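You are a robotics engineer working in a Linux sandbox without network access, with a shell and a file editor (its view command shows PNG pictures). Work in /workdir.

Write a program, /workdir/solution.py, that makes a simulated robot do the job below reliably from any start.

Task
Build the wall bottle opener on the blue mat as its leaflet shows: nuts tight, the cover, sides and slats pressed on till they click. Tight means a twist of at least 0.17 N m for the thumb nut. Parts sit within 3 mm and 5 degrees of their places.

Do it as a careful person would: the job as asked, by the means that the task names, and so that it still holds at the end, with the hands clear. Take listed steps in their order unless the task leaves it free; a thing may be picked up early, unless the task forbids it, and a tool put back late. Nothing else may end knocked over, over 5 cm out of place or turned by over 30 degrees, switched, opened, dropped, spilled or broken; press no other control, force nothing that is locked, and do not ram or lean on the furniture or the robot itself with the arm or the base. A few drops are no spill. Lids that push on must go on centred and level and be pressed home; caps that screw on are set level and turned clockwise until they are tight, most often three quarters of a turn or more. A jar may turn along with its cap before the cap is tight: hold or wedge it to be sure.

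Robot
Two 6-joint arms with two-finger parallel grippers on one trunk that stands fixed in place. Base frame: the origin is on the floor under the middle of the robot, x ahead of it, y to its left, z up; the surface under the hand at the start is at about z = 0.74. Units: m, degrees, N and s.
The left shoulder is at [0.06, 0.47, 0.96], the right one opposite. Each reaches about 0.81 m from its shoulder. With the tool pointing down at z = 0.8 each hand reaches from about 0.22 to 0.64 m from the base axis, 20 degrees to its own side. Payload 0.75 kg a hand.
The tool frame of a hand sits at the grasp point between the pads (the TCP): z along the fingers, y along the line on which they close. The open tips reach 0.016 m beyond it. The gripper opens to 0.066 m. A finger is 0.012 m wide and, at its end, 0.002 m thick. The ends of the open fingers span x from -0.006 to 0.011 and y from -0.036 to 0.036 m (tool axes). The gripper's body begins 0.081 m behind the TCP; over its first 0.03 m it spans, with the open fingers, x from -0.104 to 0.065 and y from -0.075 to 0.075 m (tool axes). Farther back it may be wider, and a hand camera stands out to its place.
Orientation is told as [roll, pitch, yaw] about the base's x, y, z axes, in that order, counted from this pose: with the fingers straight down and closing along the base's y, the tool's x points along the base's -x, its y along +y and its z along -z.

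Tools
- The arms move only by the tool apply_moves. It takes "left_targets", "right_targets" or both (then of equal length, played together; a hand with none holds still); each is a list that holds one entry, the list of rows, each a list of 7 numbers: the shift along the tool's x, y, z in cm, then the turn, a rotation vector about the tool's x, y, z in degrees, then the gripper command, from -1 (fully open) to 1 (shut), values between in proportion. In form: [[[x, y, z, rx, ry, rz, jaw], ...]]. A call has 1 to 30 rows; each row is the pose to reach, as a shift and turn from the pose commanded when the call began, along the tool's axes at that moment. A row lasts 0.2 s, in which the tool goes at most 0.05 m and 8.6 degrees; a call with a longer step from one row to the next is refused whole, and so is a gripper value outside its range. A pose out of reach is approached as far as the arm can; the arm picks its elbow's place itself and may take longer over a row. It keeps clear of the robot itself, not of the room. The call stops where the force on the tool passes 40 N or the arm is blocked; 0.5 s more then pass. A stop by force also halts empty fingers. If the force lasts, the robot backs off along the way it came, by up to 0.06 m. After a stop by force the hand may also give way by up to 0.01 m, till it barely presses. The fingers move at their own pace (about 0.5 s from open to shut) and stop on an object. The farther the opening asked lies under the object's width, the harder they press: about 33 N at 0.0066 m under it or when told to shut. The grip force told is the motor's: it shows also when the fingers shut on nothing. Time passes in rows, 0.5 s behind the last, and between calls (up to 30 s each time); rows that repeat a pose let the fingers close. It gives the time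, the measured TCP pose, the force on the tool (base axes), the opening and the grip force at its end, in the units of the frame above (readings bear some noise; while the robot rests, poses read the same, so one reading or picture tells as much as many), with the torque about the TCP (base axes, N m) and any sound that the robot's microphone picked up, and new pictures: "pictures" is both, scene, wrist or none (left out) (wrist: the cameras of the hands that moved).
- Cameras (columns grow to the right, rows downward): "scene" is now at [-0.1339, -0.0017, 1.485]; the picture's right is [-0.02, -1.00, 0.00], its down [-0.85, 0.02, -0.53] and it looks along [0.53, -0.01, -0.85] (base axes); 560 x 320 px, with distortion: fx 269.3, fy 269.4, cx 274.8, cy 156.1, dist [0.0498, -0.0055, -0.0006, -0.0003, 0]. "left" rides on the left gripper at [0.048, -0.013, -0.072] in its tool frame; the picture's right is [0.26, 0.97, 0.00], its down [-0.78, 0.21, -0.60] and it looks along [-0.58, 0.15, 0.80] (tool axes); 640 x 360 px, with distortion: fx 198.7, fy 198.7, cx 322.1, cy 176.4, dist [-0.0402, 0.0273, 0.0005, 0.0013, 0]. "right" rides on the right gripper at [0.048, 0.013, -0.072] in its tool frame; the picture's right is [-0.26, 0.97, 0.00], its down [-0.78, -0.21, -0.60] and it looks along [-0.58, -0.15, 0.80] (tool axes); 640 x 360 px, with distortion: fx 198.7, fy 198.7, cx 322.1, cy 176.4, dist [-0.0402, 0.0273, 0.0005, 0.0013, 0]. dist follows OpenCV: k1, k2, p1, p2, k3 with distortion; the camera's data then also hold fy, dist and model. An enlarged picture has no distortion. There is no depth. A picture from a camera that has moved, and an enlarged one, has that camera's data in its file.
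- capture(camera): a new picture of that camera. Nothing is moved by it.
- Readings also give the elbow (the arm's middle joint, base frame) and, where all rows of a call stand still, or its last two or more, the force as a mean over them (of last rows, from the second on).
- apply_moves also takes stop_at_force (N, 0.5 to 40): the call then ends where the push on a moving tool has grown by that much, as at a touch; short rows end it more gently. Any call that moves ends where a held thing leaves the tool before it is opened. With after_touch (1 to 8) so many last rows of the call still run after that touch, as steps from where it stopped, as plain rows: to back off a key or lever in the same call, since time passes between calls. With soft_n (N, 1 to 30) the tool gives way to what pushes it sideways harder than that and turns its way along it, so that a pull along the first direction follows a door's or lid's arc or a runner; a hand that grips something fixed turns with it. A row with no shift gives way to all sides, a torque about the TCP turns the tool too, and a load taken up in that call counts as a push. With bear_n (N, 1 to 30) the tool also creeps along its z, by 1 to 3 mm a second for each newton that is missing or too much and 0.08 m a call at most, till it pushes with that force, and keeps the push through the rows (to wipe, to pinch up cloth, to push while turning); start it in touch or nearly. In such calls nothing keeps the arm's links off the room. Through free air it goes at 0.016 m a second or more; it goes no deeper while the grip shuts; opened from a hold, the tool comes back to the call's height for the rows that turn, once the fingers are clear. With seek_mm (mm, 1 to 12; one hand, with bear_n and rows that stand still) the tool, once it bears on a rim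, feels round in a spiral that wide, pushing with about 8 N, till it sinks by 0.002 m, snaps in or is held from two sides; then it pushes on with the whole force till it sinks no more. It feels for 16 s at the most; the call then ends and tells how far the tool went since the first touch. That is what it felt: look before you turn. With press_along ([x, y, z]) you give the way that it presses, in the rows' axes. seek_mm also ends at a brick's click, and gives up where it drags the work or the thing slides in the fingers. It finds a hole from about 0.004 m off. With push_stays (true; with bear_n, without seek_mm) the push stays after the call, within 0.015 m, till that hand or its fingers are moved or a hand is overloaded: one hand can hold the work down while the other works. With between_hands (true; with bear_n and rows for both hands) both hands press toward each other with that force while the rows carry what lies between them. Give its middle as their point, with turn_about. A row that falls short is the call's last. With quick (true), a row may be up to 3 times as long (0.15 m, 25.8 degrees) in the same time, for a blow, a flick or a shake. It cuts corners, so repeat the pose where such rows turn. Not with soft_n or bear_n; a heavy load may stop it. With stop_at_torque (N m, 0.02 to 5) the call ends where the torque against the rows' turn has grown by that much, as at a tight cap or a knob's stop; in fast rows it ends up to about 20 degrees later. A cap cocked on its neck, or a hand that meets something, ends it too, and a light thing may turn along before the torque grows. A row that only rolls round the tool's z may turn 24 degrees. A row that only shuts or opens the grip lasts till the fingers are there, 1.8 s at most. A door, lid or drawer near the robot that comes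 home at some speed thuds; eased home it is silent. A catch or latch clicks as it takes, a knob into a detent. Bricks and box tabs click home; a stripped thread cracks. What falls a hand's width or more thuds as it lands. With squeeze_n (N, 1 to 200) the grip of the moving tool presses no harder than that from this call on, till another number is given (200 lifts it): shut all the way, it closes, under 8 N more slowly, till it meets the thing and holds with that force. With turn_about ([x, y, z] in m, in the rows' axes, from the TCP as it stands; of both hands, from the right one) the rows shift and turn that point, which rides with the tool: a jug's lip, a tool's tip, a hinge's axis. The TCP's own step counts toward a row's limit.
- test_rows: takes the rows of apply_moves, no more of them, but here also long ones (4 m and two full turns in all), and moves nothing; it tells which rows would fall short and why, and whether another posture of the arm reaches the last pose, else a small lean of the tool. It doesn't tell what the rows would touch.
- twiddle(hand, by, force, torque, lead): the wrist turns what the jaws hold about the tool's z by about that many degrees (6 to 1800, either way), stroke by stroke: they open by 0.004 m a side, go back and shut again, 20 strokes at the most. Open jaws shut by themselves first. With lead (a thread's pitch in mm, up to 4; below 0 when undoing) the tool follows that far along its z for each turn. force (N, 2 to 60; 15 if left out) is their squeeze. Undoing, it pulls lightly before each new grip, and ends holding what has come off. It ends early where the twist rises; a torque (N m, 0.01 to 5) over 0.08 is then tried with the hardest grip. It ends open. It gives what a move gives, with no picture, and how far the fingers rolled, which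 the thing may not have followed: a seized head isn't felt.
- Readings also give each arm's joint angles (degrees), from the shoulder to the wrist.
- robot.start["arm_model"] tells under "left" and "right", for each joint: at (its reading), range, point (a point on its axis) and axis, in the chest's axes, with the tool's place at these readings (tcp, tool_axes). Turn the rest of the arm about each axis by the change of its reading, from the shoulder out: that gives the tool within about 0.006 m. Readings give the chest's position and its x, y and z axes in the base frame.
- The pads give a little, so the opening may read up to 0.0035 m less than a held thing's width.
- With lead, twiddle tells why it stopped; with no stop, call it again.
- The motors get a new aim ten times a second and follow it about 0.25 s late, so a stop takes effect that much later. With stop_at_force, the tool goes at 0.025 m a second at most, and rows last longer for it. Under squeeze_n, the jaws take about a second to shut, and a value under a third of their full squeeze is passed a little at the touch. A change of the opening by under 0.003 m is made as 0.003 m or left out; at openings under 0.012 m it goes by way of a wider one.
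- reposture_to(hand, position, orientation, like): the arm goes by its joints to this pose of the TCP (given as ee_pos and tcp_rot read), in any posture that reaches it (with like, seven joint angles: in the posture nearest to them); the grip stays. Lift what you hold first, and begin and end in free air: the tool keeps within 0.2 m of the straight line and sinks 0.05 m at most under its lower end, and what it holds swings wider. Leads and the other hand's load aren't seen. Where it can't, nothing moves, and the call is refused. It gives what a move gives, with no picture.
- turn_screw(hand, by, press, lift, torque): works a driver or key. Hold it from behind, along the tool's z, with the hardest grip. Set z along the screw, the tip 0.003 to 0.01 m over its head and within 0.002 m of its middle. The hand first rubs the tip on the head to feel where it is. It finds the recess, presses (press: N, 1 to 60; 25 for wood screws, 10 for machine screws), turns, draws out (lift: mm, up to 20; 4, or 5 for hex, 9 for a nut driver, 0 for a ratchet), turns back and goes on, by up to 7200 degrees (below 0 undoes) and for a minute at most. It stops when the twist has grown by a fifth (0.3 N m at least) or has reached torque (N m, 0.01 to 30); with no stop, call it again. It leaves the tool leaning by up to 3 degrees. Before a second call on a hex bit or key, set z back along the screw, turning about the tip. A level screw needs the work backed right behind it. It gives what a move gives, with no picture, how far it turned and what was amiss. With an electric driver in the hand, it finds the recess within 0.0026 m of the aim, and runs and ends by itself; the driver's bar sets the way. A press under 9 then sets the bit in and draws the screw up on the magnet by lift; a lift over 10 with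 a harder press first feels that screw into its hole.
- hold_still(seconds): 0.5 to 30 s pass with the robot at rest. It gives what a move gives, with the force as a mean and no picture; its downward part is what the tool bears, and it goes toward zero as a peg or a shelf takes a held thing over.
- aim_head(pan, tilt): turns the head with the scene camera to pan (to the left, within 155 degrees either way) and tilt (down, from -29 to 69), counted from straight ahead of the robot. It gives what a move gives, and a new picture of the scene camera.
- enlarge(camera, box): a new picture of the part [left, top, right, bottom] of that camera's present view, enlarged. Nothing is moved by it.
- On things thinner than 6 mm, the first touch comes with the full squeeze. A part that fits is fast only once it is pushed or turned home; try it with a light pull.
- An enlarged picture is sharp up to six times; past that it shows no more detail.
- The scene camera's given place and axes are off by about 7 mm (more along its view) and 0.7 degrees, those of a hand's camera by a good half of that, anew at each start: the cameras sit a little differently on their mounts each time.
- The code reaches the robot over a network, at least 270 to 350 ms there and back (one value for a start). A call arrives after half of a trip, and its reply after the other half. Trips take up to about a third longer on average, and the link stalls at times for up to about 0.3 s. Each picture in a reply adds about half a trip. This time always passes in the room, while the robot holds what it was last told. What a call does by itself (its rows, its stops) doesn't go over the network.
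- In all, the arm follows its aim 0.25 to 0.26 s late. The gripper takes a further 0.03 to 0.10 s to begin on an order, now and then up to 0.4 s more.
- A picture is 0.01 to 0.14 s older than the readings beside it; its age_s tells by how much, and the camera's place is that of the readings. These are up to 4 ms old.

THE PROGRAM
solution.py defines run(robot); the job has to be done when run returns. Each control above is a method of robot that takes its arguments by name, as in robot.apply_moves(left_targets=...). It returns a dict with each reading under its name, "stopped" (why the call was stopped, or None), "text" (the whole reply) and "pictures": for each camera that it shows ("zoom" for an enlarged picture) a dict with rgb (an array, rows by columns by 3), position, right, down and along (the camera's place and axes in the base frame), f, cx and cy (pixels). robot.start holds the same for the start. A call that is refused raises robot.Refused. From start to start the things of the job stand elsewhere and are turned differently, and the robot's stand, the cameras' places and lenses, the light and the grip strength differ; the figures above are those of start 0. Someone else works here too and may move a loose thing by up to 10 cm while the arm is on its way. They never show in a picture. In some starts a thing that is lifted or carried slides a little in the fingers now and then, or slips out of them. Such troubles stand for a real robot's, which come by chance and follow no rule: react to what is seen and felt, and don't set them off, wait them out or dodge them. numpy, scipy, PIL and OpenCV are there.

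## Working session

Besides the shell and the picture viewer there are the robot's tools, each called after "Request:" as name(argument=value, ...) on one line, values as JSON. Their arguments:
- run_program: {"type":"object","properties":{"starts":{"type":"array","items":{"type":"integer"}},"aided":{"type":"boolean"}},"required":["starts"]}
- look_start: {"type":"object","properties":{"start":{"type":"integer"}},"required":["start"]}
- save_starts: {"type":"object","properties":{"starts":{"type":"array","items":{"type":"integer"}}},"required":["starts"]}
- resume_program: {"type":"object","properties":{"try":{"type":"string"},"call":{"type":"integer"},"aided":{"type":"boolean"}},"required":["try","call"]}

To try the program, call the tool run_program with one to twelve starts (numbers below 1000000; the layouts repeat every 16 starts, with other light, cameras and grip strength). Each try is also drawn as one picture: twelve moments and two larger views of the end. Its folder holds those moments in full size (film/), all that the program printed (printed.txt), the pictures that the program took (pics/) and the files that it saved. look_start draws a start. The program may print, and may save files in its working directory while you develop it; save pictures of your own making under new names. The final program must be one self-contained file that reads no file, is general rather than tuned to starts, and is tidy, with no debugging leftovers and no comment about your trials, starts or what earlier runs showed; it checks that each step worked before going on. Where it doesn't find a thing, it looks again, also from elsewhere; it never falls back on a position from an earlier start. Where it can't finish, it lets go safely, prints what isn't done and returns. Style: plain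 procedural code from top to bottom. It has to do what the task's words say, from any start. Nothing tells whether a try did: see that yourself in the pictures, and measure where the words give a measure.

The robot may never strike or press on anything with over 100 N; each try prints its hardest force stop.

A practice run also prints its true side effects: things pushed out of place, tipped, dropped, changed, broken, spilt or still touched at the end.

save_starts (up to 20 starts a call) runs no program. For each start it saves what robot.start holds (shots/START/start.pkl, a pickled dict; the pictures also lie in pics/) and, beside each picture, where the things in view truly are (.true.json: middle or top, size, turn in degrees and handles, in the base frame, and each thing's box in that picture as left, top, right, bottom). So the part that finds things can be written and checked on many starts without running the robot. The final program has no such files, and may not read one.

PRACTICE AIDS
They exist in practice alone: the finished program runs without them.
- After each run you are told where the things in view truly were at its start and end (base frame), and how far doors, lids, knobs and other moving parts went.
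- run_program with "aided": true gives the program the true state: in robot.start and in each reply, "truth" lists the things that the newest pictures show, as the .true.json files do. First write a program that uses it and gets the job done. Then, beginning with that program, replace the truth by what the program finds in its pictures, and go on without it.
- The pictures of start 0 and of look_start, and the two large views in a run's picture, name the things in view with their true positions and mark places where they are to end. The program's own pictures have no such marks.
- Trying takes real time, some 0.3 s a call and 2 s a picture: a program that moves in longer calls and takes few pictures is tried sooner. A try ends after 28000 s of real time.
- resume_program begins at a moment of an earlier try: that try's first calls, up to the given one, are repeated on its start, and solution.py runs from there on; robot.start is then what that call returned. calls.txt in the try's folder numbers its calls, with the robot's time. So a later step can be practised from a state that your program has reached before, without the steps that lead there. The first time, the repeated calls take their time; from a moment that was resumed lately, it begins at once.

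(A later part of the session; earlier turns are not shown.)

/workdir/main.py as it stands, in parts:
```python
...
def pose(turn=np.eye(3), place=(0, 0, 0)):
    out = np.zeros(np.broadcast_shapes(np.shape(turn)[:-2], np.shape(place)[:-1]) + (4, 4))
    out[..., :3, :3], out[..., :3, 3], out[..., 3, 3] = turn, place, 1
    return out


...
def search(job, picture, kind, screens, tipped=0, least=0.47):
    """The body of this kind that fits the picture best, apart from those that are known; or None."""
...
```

Request:
run_program(starts=[96,97,98,100,101,103,106,108,109,110], aided=true)

```text
start 96: the program ran to its end; ended at 1374 s after 484 calls; force stops 0; side effects: none; picture: runs/041_start96/film.png
truly, at the start (base frame, m): back board middle [0.535, 0.04, 0.766], turned -90.0 degrees; pale plinth middle [0.32, 0.185, 0.757], turned -90.0 degrees; cast opener middle [0.394, 0.184, 0.762], turned -89.0 degrees; crate bottom middle [0.413, 0.04, 0.771], turned -90.0 degrees; magnet slug middle [0.259, 0.128, 0.75], turned -24.0 degrees; thumb nut middle [0.631, 0.213, 0.75], turned -102.0 degrees; crate side middle [0.313, 0.04, 0.777], turned -90.0 degrees; crate slat middle [0.358, -0.044, 0.757], turned -86.0 degrees; thumb nut middle [0.525, 0.255, 0.75], turned -102.0 degrees; crate side middle [0.363, 0.04, 0.777], turned -90.0 degrees; crate slat middle [0.36, -0.14, 0.757], turned -90.0 degrees; magnet cover middle [0.601, -0.193, 0.753], turned 38.0 degrees; end panel middle [0.505, 0.305, 0.874], turned 0.0 degrees; end panel middle [0.505, 0.368, 0.874], turned 0.0 degrees; long divider middle [0.335, 0.408, 0.786], turned -90.0 degrees; short divider middle [0.505, 0.433, 0.781], turned 0.0 degrees
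truly, at the end (base frame, m): back board middle [0.536, 0.039, 0.766], turned -91.0 degrees; pale plinth middle [0.538, 0.128, 0.767], turned 89.0 degrees; cast opener middle [0.488, 0.145, 0.772], turned -90.0 degrees; crate bottom middle [0.413, 0.04, 0.771], turned -90.0 degrees; magnet slug middle [0.259, 0.128, 0.75], turned -24.0 degrees; thumb nut middle [0.631, 0.213, 0.75], turned -102.0 degrees; crate side middle [0.313, 0.04, 0.777], turned -90.0 degrees; crate slat middle [0.358, -0.044, 0.757], turned -86.0 degrees; thumb nut middle [0.525, 0.255, 0.75], turned -102.0 degrees; crate side middle [0.363, 0.04, 0.777], turned -90.0 degrees; crate slat middle [0.36, -0.14, 0.757], turned -90.0 degrees; magnet cover middle [0.601, -0.193, 0.753], turned 38.0 degrees; long divider middle [0.335, 0.408, 0.786], turned -90.0 degrees; end panel middle [0.505, 0.368, 0.874], turned 0.0 degrees; end panel middle [0.505, 0.305, 0.874], turned 0.0 degrees; short divider middle [0.505, 0.433, 0.781], turned 0.0 degrees
0 plinth True 160s; 1 opener False 1856s;

start 97: the program ran to its end; ended at 971 s after 398 calls; force stops 4, the hardest at 57 N; side effects: none; picture: runs/041_start97/film.png
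truly, at the start (base frame, m): back board middle [0.535, 0.14, 0.766], turned -90.0 degrees; pale plinth middle [0.32, 0.285, 0.757], turned -90.0 degrees; cast opener middle [0.391, 0.263, 0.762], turned -87.0 degrees; crate bottom middle [0.413, 0.14, 0.771], turned -90.0 degrees; magnet slug middle [0.406, -0.085, 0.75], turned -113.0 degrees; thumb nut middle [0.49, 0.344, 0.75], turned 98.0 degrees; crate side middle [0.313, 0.14, 0.777], turned -90.0 degrees; crate slat middle [0.358, 0.019, 0.757], turned -90.0 degrees; thumb nut middle [0.56, 0.352, 0.75], turned 90.0 degrees; crate side middle [0.363, 0.14, 0.777], turned -90.0 degrees; crate slat middle [0.363, -0.035, 0.757], turned -90.0 degrees; magnet cover middle [0.538, -0.087, 0.753], turned -105.0 degrees; end panel middle [0.505, 0.405, 0.874], turned 0.0 degrees; end panel middle [0.505, 0.468, 0.874], turned 0.0 degrees; long divider middle [0.335, 0.508, 0.786], turned -90.0 degrees; short divider middle [0.505, 0.533, 0.781], turned 0.0 degrees
truly, at the end (base frame, m): back board middle [0.535, 0.14, 0.766], turned -90.0 degrees; pale plinth middle [0.452, 0.233, 0.767], turned -172.0 degrees; cast opener middle [0.391, 0.263, 0.762], turned -87.0 degrees; crate bottom middle [0.413, 0.14, 0.771], turned -90.0 degrees; magnet slug middle [0.406, -0.085, 0.75], turned -113.0 degrees; thumb nut middle [0.49, 0.344, 0.75], turned 98.0 degrees; crate side middle [0.313, 0.14, 0.777], turned -90.0 degrees; crate slat middle [0.358, 0.019, 0.757], turned -90.0 degrees; thumb nut middle [0.56, 0.352, 0.75], turned 90.0 degrees; crate side middle [0.363, 0.14, 0.777], turned -90.0 degrees; crate slat middle [0.363, -0.035, 0.757], turned -90.0 degrees; magnet cover middle [0.538, -0.087, 0.753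], turned -105.0 degrees; long divider middle [0.335, 0.508, 0.786], turned -90.0 degrees; end panel middle [0.505, 0.405, 0.874], turned 0.0 degrees; end panel middle [0.505, 0.468, 0.874], turned 0.0 degrees; short divider middle [0.505, 0.533, 0.781], turned 0.0 degrees
0 plinth False 1349s;

start 98: the program ran to its end; ended at 611 s after 237 calls; force stops 0; side effects: none; picture: runs/041_start98/film.png
truly, at the start (base frame, m): back board middle [0.585, 0.04, 0.766], turned -90.0 degrees; pale plinth middle [0.37, 0.185, 0.757], turned -90.0 degrees; cast opener middle [0.467, 0.163, 0.762], turned -55.0 degrees; crate bottom middle [0.463, 0.04, 0.771], turned -90.0 degrees; magnet slug middle [0.613, -0.174, 0.75], turned 7.0 degrees; thumb nut middle [0.501, 0.043, 0.75], turned 69.0 degrees; crate side middle [0.363, 0.04, 0.777], turned -90.0 degrees; crate slat middle [0.412, -0.079, 0.757], turned -97.0 degrees; thumb nut middle [0.508, 0.255, 0.75], turned -148.0 degrees; crate side middle [0.413, 0.04, 0.777], turned -90.0 degrees; crate slat middle [0.412, -0.135, 0.757], turned -90.0 degrees; magnet cover middle [0.673, -0.207, 0.753], turned -135.0 degrees; end panel middle [0.555, 0.304, 0.874], turned 0.0 degrees; end panel middle [0.555, 0.368, 0.874], turned 0.0 degrees; long divider middle [0.385, 0.407, 0.786], turned -90.0 degrees; short divider middle [0.555, 0.433, 0.781], turned 0.0 degrees
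truly, at the end (base frame, m): back board middle [0.586, 0.039, 0.766], turned -90.0 degrees; pale plinth middle [0.587, 0.128, 0.767], turned -90.0 degrees; cast opener middle [0.536, 0.145, 0.772], turned -91.0 degrees; crate bottom middle [0.463, 0.04, 0.771], turned -90.0 degrees; magnet slug middle [0.613, -0.174, 0.75], turned 7.0 degrees; thumb nut middle [0.501, 0.043, 0.75], turned 69.0 degrees; crate side middle [0.363, 0.04, 0.777], turned -90.0 degrees; crate slat middle [0.412, -0.079, 0.757], turned -97.0 degrees; thumb nut middle [0.508, 0.255, 0.75], turned -148.0 degrees; crate side middle [0.413, 0.04, 0.777], turned -90.0 degrees; crate slat middle [0.412, -0.135, 0.757], turned -90.0 degrees; magnet cover middle [0.673, -0.207, 0.753], turned -135.0 degrees; long divider middle [0.385, 0.407, 0.786], turned -90.0 degrees; end panel middle [0.555, 0.368, 0.874], turned 0.0 degrees; end panel middle [0.555, 0.304, 0.874], turned 0.0 degrees; short divider middle [0.555, 0.433, 0.781], turned 0.0 degrees
0 plinth True 132s; 1 opener False 875s;

start 100: the program ran to its end; ended at 1496 s after 567 calls; force stops 0; side effects: none; picture: runs/041_start100/film.png
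truly, at the start (base frame, m): back board middle [0.571, -0.033, 0.766], turned -93.0 degrees; pale plinth middle [0.37, 0.135, 0.757], turned -90.0 degrees; cast opener middle [0.453, 0.135, 0.762], turned -90.0 degrees; crate bottom middle [0.463, -0.01, 0.771], turned -90.0 degrees; magnet slug middle [0.423, -0.243, 0.75], turned -46.0 degrees; thumb nut middle [0.52, 0.181, 0.75], turned 158.0 degrees; crate side middle [0.363, -0.01, 0.777], turned -90.0 degrees; crate slat middle [0.413, -0.102, 0.757], turned -84.0 degrees; thumb nut middle [0.661, 0.188, 0.75], turned -49.0 degrees; crate side middle [0.413, -0.01, 0.777], turned -90.0 degrees; crate slat middle [0.412, -0.185, 0.757], turned -90.0 degrees; magnet cover middle [0.561, -0.251, 0.753], turned -58.0 degrees; end panel middle [0.555, 0.254, 0.874], turned 0.0 degrees; end panel middle [0.555, 0.318, 0.874], turned 0.0 degrees; long divider middle [0.385, 0.357, 0.786], turned -90.0 degrees; short divider middle [0.555, 0.383, 0.781], turned 0.0 degrees
truly, at the end (base frame, m): back board middle [0.558, -0.012, 0.766], turned -87.0 degrees; pale plinth middle [0.553, 0.078, 0.767], turned 93.0 degrees; cast opener middle [0.553, 0.079, 0.782], turned -87.0 degrees; crate bottom middle [0.463, -0.01, 0.771], turned -90.0 degrees; magnet slug middle [0.423, -0.243, 0.75], turned -46.0 degrees; thumb nut middle [0.46, 0.123, 0.759], turned -18.0 degrees; crate side middle [0.363, -0.01, 0.777], turned -90.0 degrees; crate slat middle [0.413, -0.101, 0.757], turned -84.0 degrees; thumb nut middle [0.551, 0.123, 0.787], turned -164.0 degrees; crate side middle [0.413, -0.011, 0.777], turned -89.0 degrees; crate slat middle [0.412, -0.185, 0.757], turned -90.0 degrees; magnet cover middle [0.561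, -0.251, 0.753], turned -58.0 degrees; long divider middle [0.385, 0.357, 0.786], turned -90.0 degrees; end panel middle [0.555, 0.318, 0.874], turned 0.0 degrees; handle bar middle [0.345, 0.648, 0.761], turned -90.0 degrees; top rail middle [0.4, 0.648, 0.757], turned -90.0 degrees
0 plinth True 236s; 1 opener True 228s; 2 nut True 1808s;

start 101: the program ran to its end; ended at 796 s after 344 calls; force stops 0; side effects: none; picture: runs/041_start101/film.png
truly, at the start (base frame, m): back board middle [0.585, 0.14, 0.766], turned -90.0 degrees; pale plinth middle [0.37, 0.285, 0.757], turned -90.0 degrees; cast opener middle [0.44, 0.283, 0.762], turned -92.0 degrees; crate bottom middle [0.463, 0.14, 0.771], turned -90.0 degrees; magnet slug middle [0.324, 0.1, 0.75], turned 155.0 degrees; thumb nut middle [0.54, 0.353, 0.75], turned 86.0 degrees; crate side middle [0.363, 0.14, 0.777], turned -90.0 degrees; crate slat middle [0.413, 0.029, 0.757], turned -86.0 degrees; thumb nut middle [0.656, 0.35, 0.75], turned 89.0 degrees; crate side middle [0.413, 0.14, 0.777], turned -90.0 degrees; crate slat middle [0.412, -0.035, 0.757], turned -90.0 degrees; magnet cover middle [0.516, -0.097, 0.753], turned -53.0 degrees; end panel middle [0.555, 0.404, 0.874], turned 0.0 degrees; end panel middle [0.555, 0.468, 0.874], turned 0.0 degrees; long divider middle [0.385, 0.507, 0.786], turned -90.0 degrees
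truly, at the end (base frame, m): back board middle [0.581, 0.142, 0.766], turned -89.0 degrees; pale plinth middle [0.58, 0.233, 0.767], turned 91.0 degrees; cast opener middle [0.58, 0.232, 0.782], turned -89.0 degrees; crate bottom middle [0.463, 0.14, 0.771], turned -90.0 degrees; magnet slug middle [0.324, 0.1, 0.75], turned 155.0 degrees; thumb nut middle [0.579, 0.277, 0.793], turned 90.0 degrees; crate side middle [0.363, 0.14, 0.777], turned -90.0 degrees; crate slat middle [0.413, 0.029, 0.757], turned -86.0 degrees; thumb nut middle [0.699, 0.405, 0.752], turned -105.0 degrees; crate side middle [0.413, 0.14, 0.777], turned -90.0 degrees; crate slat middle [0.412, -0.035, 0.757], turned -90.0 degrees; magnet cover middle [0.516, -0.097, 0.753], turned -53.0 degrees; long divider middle [0.385, 0.507, 0.786], turned -90.0 degrees; end panel middle [0.555, 0.404, 0.874], turned 0.0 degrees; end panel middle [0.555, 0.468, 0.874], turned 0.0 degrees; short divider middle [0.555, 0.533, 0.781], turned 0.0 degrees
0 plinth True 181s; 1 opener True 106s; 2 nut True 962s;

start 103: the program ran to its end; ended at 855 s after 369 calls; force stops 0; side effects: none; picture: runs/041_start103/film.png
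truly, at the start (base frame, m): back board middle [0.585, 0.09, 0.766], turned -90.0 degrees; pale plinth middle [0.37, 0.235, 0.757], turned -90.0 degrees; cast opener middle [0.453, 0.235, 0.762], turned -90.0 degrees; crate bottom middle [0.463, 0.09, 0.771], turned -90.0 degrees; magnet slug middle [0.544, -0.113, 0.75], turned -148.0 degrees; thumb nut middle [0.423, 0.324, 0.75], turned 100.0 degrees; crate side middle [0.363, 0.09, 0.777], turned -90.0 degrees; crate slat middle [0.412, -0.003, 0.757], turned -89.0 degrees; thumb nut middle [0.514, 0.292, 0.75], turned 165.0 degrees; crate side middle [0.413, 0.09, 0.777], turned -90.0 degrees; crate slat middle [0.411, -0.09, 0.757], turned -91.0 degrees; magnet cover middle [0.617, -0.149, 0.753], turned -79.0 degrees; end panel middle [0.555, 0.354, 0.874], turned 0.0 degrees; end panel middle [0.555, 0.418, 0.874], turned 0.0 degrees; long divider middle [0.385, 0.457, 0.786], turned -90.0 degrees; short divider middle [0.555, 0.483, 0.781], turned 0.0 degrees
truly, at the end (base frame, m): back board middle [0.582, 0.092, 0.766], turned -89.0 degrees; pale plinth middle [0.58, 0.183, 0.767], turned 91.0 degrees; cast opener middle [0.58, 0.183, 0.782], turned -89.0 degrees; crate bottom middle [0.467, 0.097, 0.772], turned -90.0 degrees; magnet slug middle [0.544, -0.113, 0.75], turned -148.0 degrees; thumb nut middle [0.58, 0.227, 0.793], turned 173.0 degrees; crate side middle [0.363, 0.09, 0.777], turned -90.0 degrees; crate slat middle [0.412, -0.003, 0.757], turned -89.0 degrees; thumb nut middle [0.568, 0.319, 0.752], turned 48.0 degrees; crate side middle [0.413, 0.09, 0.777], turned -90.0 degrees; crate slat middle [0.41, -0.088, 0.757], turned -91.0 degrees; magnet cover middle [0.617, -0.149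, 0.753], turned -79.0 degrees; long divider middle [0.385, 0.457, 0.786], turned -90.0 degrees; end panel middle [0.555, 0.418, 0.874], turned 0.0 degrees; end panel middle [0.555, 0.354, 0.874], turned 0.0 degrees; short divider middle [0.555, 0.483, 0.781], turned 0.0 degrees
0 plinth True 160s; 1 opener True 74s; 2 nut True 1061s;

start 106: the program ran to its end; ended at 760 s after 334 calls; force stops 0; side effects: none; picture: runs/041_start106/film.png
truly, at the start (base frame, m): back board middle [0.542, 0.032, 0.766], turned 96.0 degrees; pale plinth middle [0.32, 0.185, 0.757], turned -90.0 degrees; cast opener middle [0.403, 0.185, 0.762], turned -90.0 degrees; crate bottom middle [0.413, 0.04, 0.771], turned -90.0 degrees; magnet slug middle [0.362, -0.198, 0.75], turned -90.0 degrees; thumb nut middle [0.533, 0.255, 0.75], turned 90.0 degrees; crate side middle [0.313, 0.04, 0.777], turned -90.0 degrees; crate slat middle [0.362, -0.06, 0.757], turned -92.0 degrees; thumb nut middle [0.584, 0.249, 0.75], turned -9.0 degrees; crate side middle [0.363, 0.04, 0.777], turned -90.0 degrees; crate slat middle [0.359, -0.137, 0.757], turned -94.0 degrees; magnet cover middle [0.592, -0.193, 0.753], turned 177.0 degrees; end panel middle [0.505, 0.304, 0.874], turned 0.0 degrees; end panel middle [0.505, 0.368, 0.874], turned 0.0 degrees; long divider middle [0.335, 0.407, 0.786], turned -90.0 degrees; short divider middle [0.505, 0.433, 0.781], turned 0.0 degrees
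truly, at the end (base frame, m): back board middle [0.539, 0.029, 0.766], turned 95.0 degrees; pale plinth middle [0.546, -0.061, 0.767], turned -85.0 degrees; cast opener middle [0.546, -0.061, 0.782], turned 96.0 degrees; crate bottom middle [0.413, 0.04, 0.771], turned -90.0 degrees; magnet slug middle [0.362, -0.198, 0.75], turned -90.0 degrees; thumb nut middle [0.487, -0.176, 0.751], turned -176.0 degrees; crate side middle [0.313, 0.04, 0.777], turned -90.0 degrees; crate slat middle [0.362, -0.06, 0.757], turned -92.0 degrees; thumb nut middle [0.55, -0.106, 0.793], turned 83.0 degrees; crate side middle [0.363, 0.04, 0.777], turned -89.0 degrees; crate slat middle [0.359, -0.137, 0.757], turned -94.0 degrees; magnet cover middle [0.592, -0.193, 0.753], turned 177.0 degrees; long divider middle [0.335, 0.407, 0.786], turned -90.0 degrees; end panel middle [0.505, 0.368, 0.874], turned 0.0 degrees; end panel middle [0.505, 0.304, 0.874], turned 0.0 degrees; short divider middle [0.505, 0.433, 0.781], turned 0.0 degrees
0 plinth True 163s; 1 opener True 141s; 2 nut True 814s;

start 108: the program ran to its end; ended at 1015 s after 373 calls; force stops 0; side effects: none; picture: runs/041_start108/film.png
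truly, at the start (base frame, m): back board middle [0.561, -0.073, 0.766], turned -91.0 degrees; pale plinth middle [0.32, 0.085, 0.757], turned -90.0 degrees; cast opener middle [0.426, 0.084, 0.762], turned -20.0 degrees; crate bottom middle [0.413, -0.06, 0.771], turned -90.0 degrees; magnet slug middle [0.463, -0.114, 0.752], turned 91.0 degrees; thumb nut middle [0.656, 0.173, 0.75], turned 96.0 degrees; crate side middle [0.313, -0.06, 0.777], turned -90.0 degrees; crate slat middle [0.363, -0.165, 0.757], turned -90.0 degrees; thumb nut middle [0.56, 0.142, 0.75], turned 36.0 degrees; crate side middle [0.363, -0.06, 0.777], turned -90.0 degrees; crate slat middle [0.363, -0.235, 0.757], turned -90.0 degrees; magnet cover middle [0.492, -0.304, 0.753], turned -120.0 degrees; end panel middle [0.505, 0.204, 0.874], turned 0.0 degrees; end panel middle [0.505, 0.268, 0.874], turned 0.0 degrees; long divider middle [0.335, 0.307, 0.786], turned -90.0 degrees; short divider middle [0.505, 0.333, 0.781], turned 0.0 degrees
truly, at the end (base frame, m): back board middle [0.543, -0.116, 0.766], turned -89.0 degrees; pale plinth middle [0.542, -0.027, 0.767], turned -90.0 degrees; cast opener middle [0.543, -0.027, 0.782], turned -89.0 degrees; crate bottom middle [0.413, -0.06, 0.771], turned -90.0 degrees; magnet slug middle [0.463, -0.114, 0.752], turned 91.0 degrees; thumb nut middle [0.567, 0.113, 0.754], turned 113.0 degrees; crate side middle [0.313, -0.06, 0.777], turned -90.0 degrees; crate slat middle [0.363, -0.165, 0.757], turned -90.0 degrees; thumb nut middle [0.542, 0.019, 0.793], turned -113.0 degrees; crate side middle [0.363, -0.06, 0.777], turned -90.0 degrees; crate slat middle [0.363, -0.235, 0.757], turned -90.0 degrees; magnet cover middle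 [0.492, -0.304, 0.753], turned -120.0 degrees; long divider middle [0.335, 0.307, 0.786], turned -90.0 degrees; handle bar middle [0.295, 0.598, 0.761], turned -90.0 degrees; top rail middle [0.35, 0.598, 0.757], turned -90.0 degrees; end panel middle [0.505, 0.268, 0.874], turned 0.0 degrees
0 plinth True 239s; 1 opener True 128s; 2 nut True 1375s;

start 109: the program ran to its end; ended at 1329 s after 551 calls; force stops 0; side effects: none; picture: runs/041_start109/film.png
truly, at the start (base frame, m): back board middle [0.535, 0.04, 0.766], turned -90.0 degrees; pale plinth middle [0.32, 0.185, 0.757], turned -90.0 degrees; cast opener middle [0.399, 0.166, 0.762], turned -89.0 degrees; crate bottom middle [0.413, 0.04, 0.771], turned -90.0 degrees; magnet slug middle [0.363, -0.197, 0.75], turned 6.0 degrees; thumb nut middle [0.513, 0.255, 0.75], turned 122.0 degrees; crate side middle [0.313, 0.04, 0.777], turned -90.0 degrees; crate slat middle [0.361, -0.074, 0.757], turned -91.0 degrees; thumb nut middle [0.621, 0.256, 0.75], turned 96.0 degrees; crate side middle [0.363, 0.04, 0.777], turned -90.0 degrees; crate slat middle [0.363, -0.135, 0.757], turned -90.0 degrees; magnet cover middle [0.522, -0.182, 0.753], turned 179.0 degrees; end panel middle [0.505, 0.304, 0.874], turned 0.0 degrees; end panel middle [0.505, 0.368, 0.874], turned 0.0 degrees; long divider middle [0.335, 0.407, 0.786], turned -90.0 degrees; short divider middle [0.505, 0.433, 0.781], turned 0.0 degrees
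truly, at the end (base frame, m): back board middle [0.532, 0.042, 0.766], turned -89.0 degrees; pale plinth middle [0.53, 0.132, 0.767], turned -88.0 degrees; cast opener middle [0.531, 0.132, 0.782], turned -89.0 degrees; crate bottom middle [0.413, 0.04, 0.771], turned -90.0 degrees; magnet slug middle [0.363, -0.197, 0.75], turned 6.0 degrees; thumb nut middle [0.529, 0.177, 0.793], turned 91.0 degrees; crate side middle [0.313, 0.039, 0.777], turned -90.0 degrees; crate slat middle [0.361, -0.074, 0.757], turned -91.0 degrees; thumb nut middle [0.645, 0.288, 0.752], turned -81.0 degrees; crate side middle [0.363, 0.039, 0.777], turned -90.0 degrees; crate slat middle [0.362, -0.135, 0.757], turned -90.0 degrees; magnet cover middle [0.522, -0.182, 0.753], turned 179.0 degrees; long divider middle [0.335, 0.407, 0.786], turned -90.0 degrees; end panel middle [0.505, 0.368, 0.874], turned 0.0 degrees; end panel middle [0.505, 0.304, 0.874], turned 0.0 degrees; short divider middle [0.505, 0.433, 0.781], turned 0.0 degrees
0 plinth True 452s; 1 opener True 148s; 2 nut True 1348s;

start 110: the program ran to its end; ended at 620 s after 269 calls; force stops 3, the hardest at 50 N; side effects: none; picture: runs/041_start110/film.png
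truly, at the start (base frame, m): back board middle [0.535, 0.04, 0.766], turned -90.0 degrees; pale plinth middle [0.32, 0.185, 0.757], turned -90.0 degrees; cast opener middle [0.395, 0.173, 0.762], turned -103.0 degrees; crate bottom middle [0.413, 0.04, 0.771], turned -90.0 degrees; magnet slug middle [0.355, -0.197, 0.75], turned -122.0 degrees; thumb nut middle [0.503, 0.261, 0.75], turned 108.0 degrees; crate side middle [0.313, 0.04, 0.777], turned -90.0 degrees; crate slat middle [0.363, -0.052, 0.757], turned -86.0 degrees; thumb nut middle [0.68, 0.319, 0.75], turned -52.0 degrees; crate side middle [0.363, 0.04, 0.777], turned -90.0 degrees; crate slat middle [0.359, -0.105, 0.757], turned -90.0 degrees; magnet cover middle [0.599, -0.174, 0.753], turned -32.0 degrees; end panel middle [0.505, 0.304, 0.874], turned 0.0 degrees; end panel middle [0.505, 0.368, 0.874], turned 0.0 degrees; long divider middle [0.335, 0.407, 0.786], turned -90.0 degrees; short divider middle [0.505, 0.433, 0.781], turned 0.0 degrees
truly, at the end (base frame, m): back board middle [0.535, 0.04, 0.766], turned -90.0 degrees; pale plinth middle [0.45, 0.138, 0.755], turned -87.0 degrees; cast opener middle [0.395, 0.173, 0.762], turned -103.0 degrees; crate bottom middle [0.413, 0.04, 0.771], turned -90.0 degrees; magnet slug middle [0.355, -0.197, 0.75], turned -122.0 degrees; thumb nut middle [0.503, 0.261, 0.75], turned 108.0 degrees; crate side middle [0.313, 0.04, 0.777], turned -90.0 degrees; crate slat middle [0.363, -0.052, 0.757], turned -86.0 degrees; thumb nut middle [0.68, 0.319, 0.75], turned -52.0 degrees; crate side middle [0.363, 0.04, 0.777], turned -90.0 degrees; crate slat middle [0.359, -0.105, 0.757], turned -90.0 degrees; magnet cover middle [0.599, -0.174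, 0.753], turned -32.0 degrees; long divider middle [0.335, 0.407, 0.786], turned -90.0 degrees; end panel middle [0.505, 0.368, 0.874], turned 0.0 degrees; end panel middle [0.505, 0.304, 0.874], turned 0.0 degrees; short divider middle [0.505, 0.433, 0.781], turned 0.0 degrees
0 plinth False 973s;
```

```bash
cd /workdir; cat > lg.sh <<'E'
grep -v '  bear\|stroke\|pull\|over place\|take_hold$\|survey$\|free_hand\|push_down\|the commanded pose is now XX' $1/log.txt | sed 's/; the commanded pose.*//; s/array(//; s/  */ /g' | awk '!/L[0-9]+ ok .*[0-9] $/' | cut -c1-170
E
for s in 96 97 110; do echo == $s; sh lg.sh runs/041_start$s | head -42; done
```

```text
== 96
#36 PLAN plinth ('fit', 'left', 1.0, 15, [-0., -0., 4.]))
 #41 L7 ok x1 m0.76 brd 0.95/12 cam 0.7/0.4 plinth 0.96/289 true [-145. -215. 15.] err [0.3 0.1 0.4] tilt 0/0
#50 INJECTED DROP plinth 44 48
#50 FAILED plinth
 #58 F1 scene ['plinth'] FOUND plinth 0.94 true [-84. -43. 25.] err [-0.8 2.9 0.4] tilt 0/0
#58 PLAN plinth ('fit', 'left', 3.3, 20, [-9., -0., 7.]))
 #62 L8 ok x1 m0.71 brd 0.66/420 cam 1.4/0.3 plinth 0.98/242 true [-84. -43. 25.] err [-1.2 0.6 0.5] tilt 1/0
#69 L9 ok x1 m0.71 brd 0.63/276 cam 0.7/0.1 plinth 0.94/260 true [-105. -46. 62.] err [ 1.2 0.8 -0.8] tilt 1/1 at [13.8 45.2 36.2 -0.1 -0.6 0.7]
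#70 lower_onto
 #73 L10 ok x1 m0.83 brd 0.76/212 cam 0.8/0.2 plinth 0.94/260 true [-91. -1. 61.] err [ 1.2 0. -0.1] tilt 0/1 at [-0.2 0.9 35.9 -0.2 0.1 0.4]
 #81 L11 ok x1 m0.79 brd 0.71/293 cam 0.2/0.0 plinth 0.93/245 true [-91. -1. 29.] err [0.7 0.5 0.6] tilt 0/0 at [ 0.3 0.5 4.6 -0.2 0.1 -0. ]
#86 L12 ok x1 m0.82 brd 0.78/449 cam 0.6/0.1 plinth 0.95/231 true [-91. 0. 25.] err [ 0.9 -0.1 0.3] tilt 0/0
#86 PLAN opener ('fit', 'left', 1.0, 15, [0., 0., 2.]))
 #89 L13 ok x1 m0.74 brd 0.78/352 cam 0.8/0.2 opener 0.79/281 true [-144. -141. 20.] err [-0.1 0.4 0.8] tilt 0/0
#93 !! None stopped in row 5 (left hand): the held thing left the tool
#93 FAILED opener
 #103 F2 scene ['opener'] FOUND opener 0.84 true [-143. -138. 20.] err [0.2 0.9 0. ] tilt 0/0
#103 PLAN opener ('fit', 'left', 1.2, 15, [-0., 0., 2.]))
 #107 L14 ok x1 m0.73 brd 0.79/333 cam 0.1/0.0 opener 0.78/311 true [-143. -138. 20.] err [-0.3 0.3 0.4] tilt 1/0
#114 INJECTED DROP opener 7 8
#114 FAILED opener
 #122 F3 scene ['opener'] FOUND opener 0.74 true [-106. -49. 30.] err [0. 0.2 0.4] tilt 0/0
#122 PLAN opener None
#122 FAILED opener
 #127 F4 scene ['opener'] FOUND opener 0.49 true [-106. -49. 30.] err [-9.7 0.6 0.3] tilt 0/0
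#127 PLAN opener ('rest', 'left', 7.5, 10, [-48., 0., 5.]))
 #131 L15 ok x5 m0.70 brd 0.71/368 cam 0.5/0.2 opener 0.68/357 true [-106. -49. 30.] err [0.2 0.3 1. ] tilt 0/0
#138 take_hold FALSE
#138 FAILED opener
 #145 F5 scene ['opener']
 #147 F6 hand ['opener']
 #149 F7 hand ['opener'] FOUND opener 0.58 true [-106. -49. 30.] err [-7.8 0.6 -0.2] tilt 0/0
#149 PLAN opener ('rest', 'left', 7.8, 10, [-48., 0., 5.]))
 #152 L18 ok x1 m0.72 brd 0.70/371 cam 1.4/0.5 opener 0.72/331 true [-106. -49. 30.] err [ 0.2 -0. -0.4] tilt 0/0
#159 take_hold FALSE
#159 FAILED opener
 #166 F8 scene ['opener']
 #168 F9 hand ['opener']
 #170 F10 hand ['opener']
 #172 F11 hand ['opener']
 #174 F12 hand ['opener']
 #177 F13 hand ['opener']
== 97
#36 PLAN plinth ('fit', 'left', 0.6, 15, [0., 0., 4.]))
 #42 L7 ok x1 m0.79 brd 0.93/36 cam 3.0/0.3 plinth 0.94/319 true [-145. -215. 15.] err [ 1.1 0.3 -0.1] tilt 0/0
#50 INJECTED DROP plinth 23 51
#50 FAILED plinth
 #58 F1 scene ['plinth', 'opener'] FOUND plinth 0.51 true [-93. -83. 25.] err [ 0.5 -22.4 -10.1] tilt 0/0
 #60 F2 hand ['opener'] FOUND opener 0.50 true [-123. -144. 20.] err [-51.4 -2.4 0. ] tilt 0/0
#60 PLAN plinth ('fit', 'left', 1.6, 10, [18., 0., 4.]))
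 #64 L9 BAD x5 m0.60 brd 0.89/205 cam 1.0/0.1 plinth 0.43/328 true [-93. -83. 25.] err [ 0.3 -22.6 -10.1] tilt 0/0
#64 take_hold FALSE
#64 FAILED plinth
 #71 F3 scene ['plinth', 'opener'] FOUND plinth 0.51 true [-93. -83. 25.] err [ 0.5 -22.6 -10.1] tilt 0/0
 #73 F4 hand ['opener'] FOUND opener 0.50 true [-123. -144. 20.] err [-51.6 -2.7 -0.1] tilt 0/0
#73 PLAN plinth ('fit', 'left', 1.6, 15, [18., -0., 4.]))
 #76 L11 BAD x5 m0.52 brd 0.76/288 cam 0.7/0.2 plinth 0.40/285 true [-93. -83. 25.] err [ -0.3 -23.5 -10.2] tilt 0/0
#76 take_hold FALSE
#76 FAILED plinth
 #82 F5 scene ['plinth', 'opener'] FOUND opener 0.54 true [-123. -144. 20.] err [-0.3 1.5 0.2] tilt 0/0
 #84 F6 hand ['plinth'] FOUND plinth 0.61 true [-93. -83. 25.] err [ -42.4 -147. -10.4] tilt 0/0
#84 PLAN plinth ('fit', 'left', 2.4, 10, [-27., 0., 4.]))
 #88 L13 ok x5 m0.51 brd 0.00/0 cam 4.9/1.0 plinth 0.51/216 true [-93. -83. 25.] err [ -47.5 -121.4 -11.5] tilt 11/0
#93 take_hold FALSE
#93 FAILED plinth
 #100 F7 scene ['plinth']
 #102 F8 hand ['plinth'] FOUND plinth 0.55 true [-93. -83. 25.] err [ -43. -131.4 -10.2] tilt 0/0
#102 PLAN plinth ('fit', 'left', 3.2, 10, [-0., 0., 7.]))
 #106 L15 BAD x5 m0.52 brd 0.00/0 cam 1.0/0.4 plinth 0.39/296 true [-93. -83. 25.] err [ -43. -131.4 -10.2] tilt 0/0
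#106 take_hold FALSE
#106 FAILED plinth
 #113 F9 scene ['plinth']
 #115 F10 hand ['plinth'] FOUND plinth 0.53 true [-93. -83. 25.] err [ -42.4 -136.6 -10.3] tilt 0/0
#115 PLAN plinth ('fit', 'left', 3.3, 0, [-9., 0., 7.]))
 #118 L17 ok x5 m0.65 brd 0.64/107 cam 2.1/0.4 plinth 0.69/338 true [-93. -83. 25.] err [ -46.5 -107.2 -13.5] tilt 1/0
 #123 !! None stopped in row 5 (left hand): the force on the tool passed its limit at 46 N (the readings are from after the stop)
#123 take_hold FALSE
#123 FAILED plinth
 #125 !! None stopped in row 3 (left hand): the force on the tool passed its limit at 57 N (the readings are from after the stop)
 #130 F11 scene ['plinth', 'opener', 'nut', 'nut']
 #133 F12 hand ['plinth', 'opener', 'nut', 'nut'] FOUND plinth 0.55 true [-93. -83. 25.] err [ -42. -136.6 -10.3] tilt 0/0 FOUND nut 0.75 true [-212. 25. 8.] err [-1.3 1.
 #135 F13 hand ['opener']
 #137 F14 hand ['opener']
 #139 F15 hand ['opener']
 #142 F16 hand ['opener']
== 110
#36 PLAN plinth ('fit', 'left', 1.0, 15, [ 0., -0., 4.]))
 #40 L7 ok x1 m0.71 brd 0.73/215 cam 2.2/0.1 plinth 0.94/288 true [-145. -215. 15.] err [-0. -0.6 0.6] tilt 0/0
#47 INJECTED DROP plinth 9 15
#47 FAILED plinth
 #55 F1 scene ['plinth'] FOUND plinth 0.55 true [-98. -85. 13.] err [ 0.3 -3. 2.1] tilt 0/18
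#55 PLAN plinth None
#55 FAILED plinth
 #60 F2 scene ['plinth']
 #62 F3 hand ['plinth'] FOUND plinth 0.66 true [-98. -85. 13.] err [ -40.5 -131.8 1.8] tilt 0/18
#62 PLAN plinth ('fit', 'left', 3.5, 15, [ 0., -0., 7.]))
 #65 L9 ok x5 m0.61 brd 0.63/97 cam 3.5/0.6 plinth 0.60/348 true [-98. -85. 13.] err [ -40.5 -125.4 0.4] tilt 5/18
 #72 !! None stopped in row 1 (left hand): the force on the tool passed its limit at 50 N (the readings are from after the stop)
#74 FAILED plinth
 #82 F4 scene ['plinth']
 #84 F5 hand ['plinth'] FOUND plinth 0.68 true [-98. -85. 13.] err [ -40.1 -134.9 1.9] tilt 0/18
#84 PLAN plinth ('fit', 'left', 3.9, 15, [18., 0., 7.]))
 #88 L11 ok x5 m0.62 brd 0.00/0 cam 2.0/0.8 plinth 0.67/227 true [-98. -85. 13.] err [ -41.4 -121.1 -1.1] tilt 2/18
#97 take_hold FALSE
#97 FAILED plinth
 #104 F6 scene ['plinth']
 #106 F7 hand ['plinth']
 #108 F8 hand ['plinth']
 #110 F9 hand ['plinth']
 #112 F10 hand ['plinth']
 #115 F11 hand ['plinth']
 #117 F12 hand ['plinth']
 #119 F13 hand ['plinth']
 #122 F14 hand ['plinth']
 #124 F15 hand ['plinth']
 #126 F16 hand ['plinth'] FOUND plinth 0.53 true [-98. -85. 13.] err [19.3 0.8 7.9] tilt 0/18
#126 PLAN plinth None
#126 FAILED plinth
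 #132 F17 scene ['plinth'] FOUND plinth 0.57 true [-98. -85. 13.] err [ 0.4 -2. 1.9] tilt 0/18
#132 PLAN plinth None
#132 FAILED plinth
 #137 F18 scene ['plinth']
 #139 F19 hand ['plinth']
 #141 F20 hand ['plinth']
 #143 F21 hand ['plinth']
 #145 F22 hand ['plinth']
 #148 F23 hand ['plinth']
 #150 F24 hand ['plinth']
```

```bash
cd /workdir; for f in runs/0[234]*/log.txt; do python3 - $f <<'E'
import sys,re
L=[l.rstrip() for l in open(sys.argv[1]) if not re.search('bear|stroke|pull|over place',l)]
for i,l in enumerate(L):
    if 'left the tool' in l and not any('INJECTED' in x for x in L[i:i+3]):
        b=[x for x in L[:i] if re.search(r' L\d+ .*true',x)]
        if not b:continue
        k=re.search(r'(\w+) \d\.\d\d/\d+ true (\[.*?\])',b[-1]);n=int(re.search(r'#(\d+)',b[-1])[1])
        a=[x for x in L[i:] if re.search(k[1]+r' \d\.\d\d/\d+ true',x)]
        lifts=sum('take_hold' in x and 'FALSE' not in x for x in L[:i])
        print(sys.argv[1][5:-8],'lift',lifts,k[1],k[2],'+%d'%(int(re.search(r'#(\d+)',l)[1])-n),re.search(r'row \d+',l)[0],'->',a and re.search(r'true (\[.*?\]).*tilt \d+/(\d+)',a[0]).groups())
E
done
```

```text
026_start0 lift 11 nut [-135.   -1.   51.] +207 row 6 -> []
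026_start0 lift 11 nut [-135.   -1.   51.] +213 row 5 -> []
029_start18 lift 5 nut [-45.   1.  51.] +1 row 8 -> ('[-45.   1.  51.]', '0')
029_start19 lift 8 nut [-135.    2.   49.] +3 row 20 -> ('[-135.    0.   48.]', '0')
029_start19 lift 8 nut [-135.    0.   48.] +8 row 2 -> ('[-135.   -1.   47.]', '0')
029_start21 lift 10 side [108.  44.  42.] +1 row 5 -> ('[112.  40.  49.]', '21')
032_start39 lift 2 opener [-145. -127.   20.] +4 row 6 -> []
038_start55 lift 3 nut [-201.  -64.    8.] +4 row 6 -> ('[-236. -155.    8.]', '0')
038_start56 lift 4 nut [-45.  -1.  46.] +15 row 15 -> ('[-45.   1.  45.]', '0')
038_start56 lift 4 nut [-44.   1.  45.] +3 row 5 -> ('[-44.   0.  45.]', '0')
038_start56 lift 4 nut [-44.   0.  45.] +3 row 12 -> ('[-45.   0.  45.]', '0')
038_start56 lift 4 nut [-45.   0.  45.] +9 row 6 -> ('[-45.   0.  45.]', '0')
038_start63 lift 3 nut [-210.   39.    8.] +4 row 7 -> ('[-210.  -20.    8.]', '0')
040_start66 lift 1 plinth [-145. -215.   15.] +4 row 8 -> ('[-147. -215.   15.]', '0')
040_start66 lift 4 nut [ -2. -83.   8.] +4 row 7 -> ('[-214.  -76.    8.]', '0')
040_start68 lift 2 plinth [-153. -189.   15.] +6 row 8 -> ('[-154. -190.   15.]', '0')
040_start71 lift 3 nut [-201.  -64.    8.] +4 row 7 -> ('[-235. -155.    8.]', '0')
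040_start71 lift 5 nut [-199.  -42.    8.] +5 row 1 -> ('[-187.  -56.   10.]', '90')
040_start94 lift 4 nut [-143. -127.   12.] +5 row 17 -> ('[-219.  -30.    8.]', '0')
040_start94 lift 5 nut [-219.  -30.    8.] +4 row 7 -> ('[-215.  -27.    8.]', '0')
041_start100 lift 13 nut [226. -63.   8.] +6 row 5 -> ('[225. -62.   8.]', '0')
041_start101 lift 3 opener [-143. -144.   20.] +4 row 7 -> ('[-143. -143.   20.]', '0')
041_start109 lift 7 nut [-212.   92.    8.] +4 row 7 -> ('[-213.  -16.    8.]', '0')
041_start109 lift 21 nut [ -83. -212.   12.] +4 row 8 -> ('[-103. -208.   14.]', '90')
041_start96 lift 3 opener [-144. -141.   20.] +4 row 5 -> ('[-143. -138.   20.]', '0')
```

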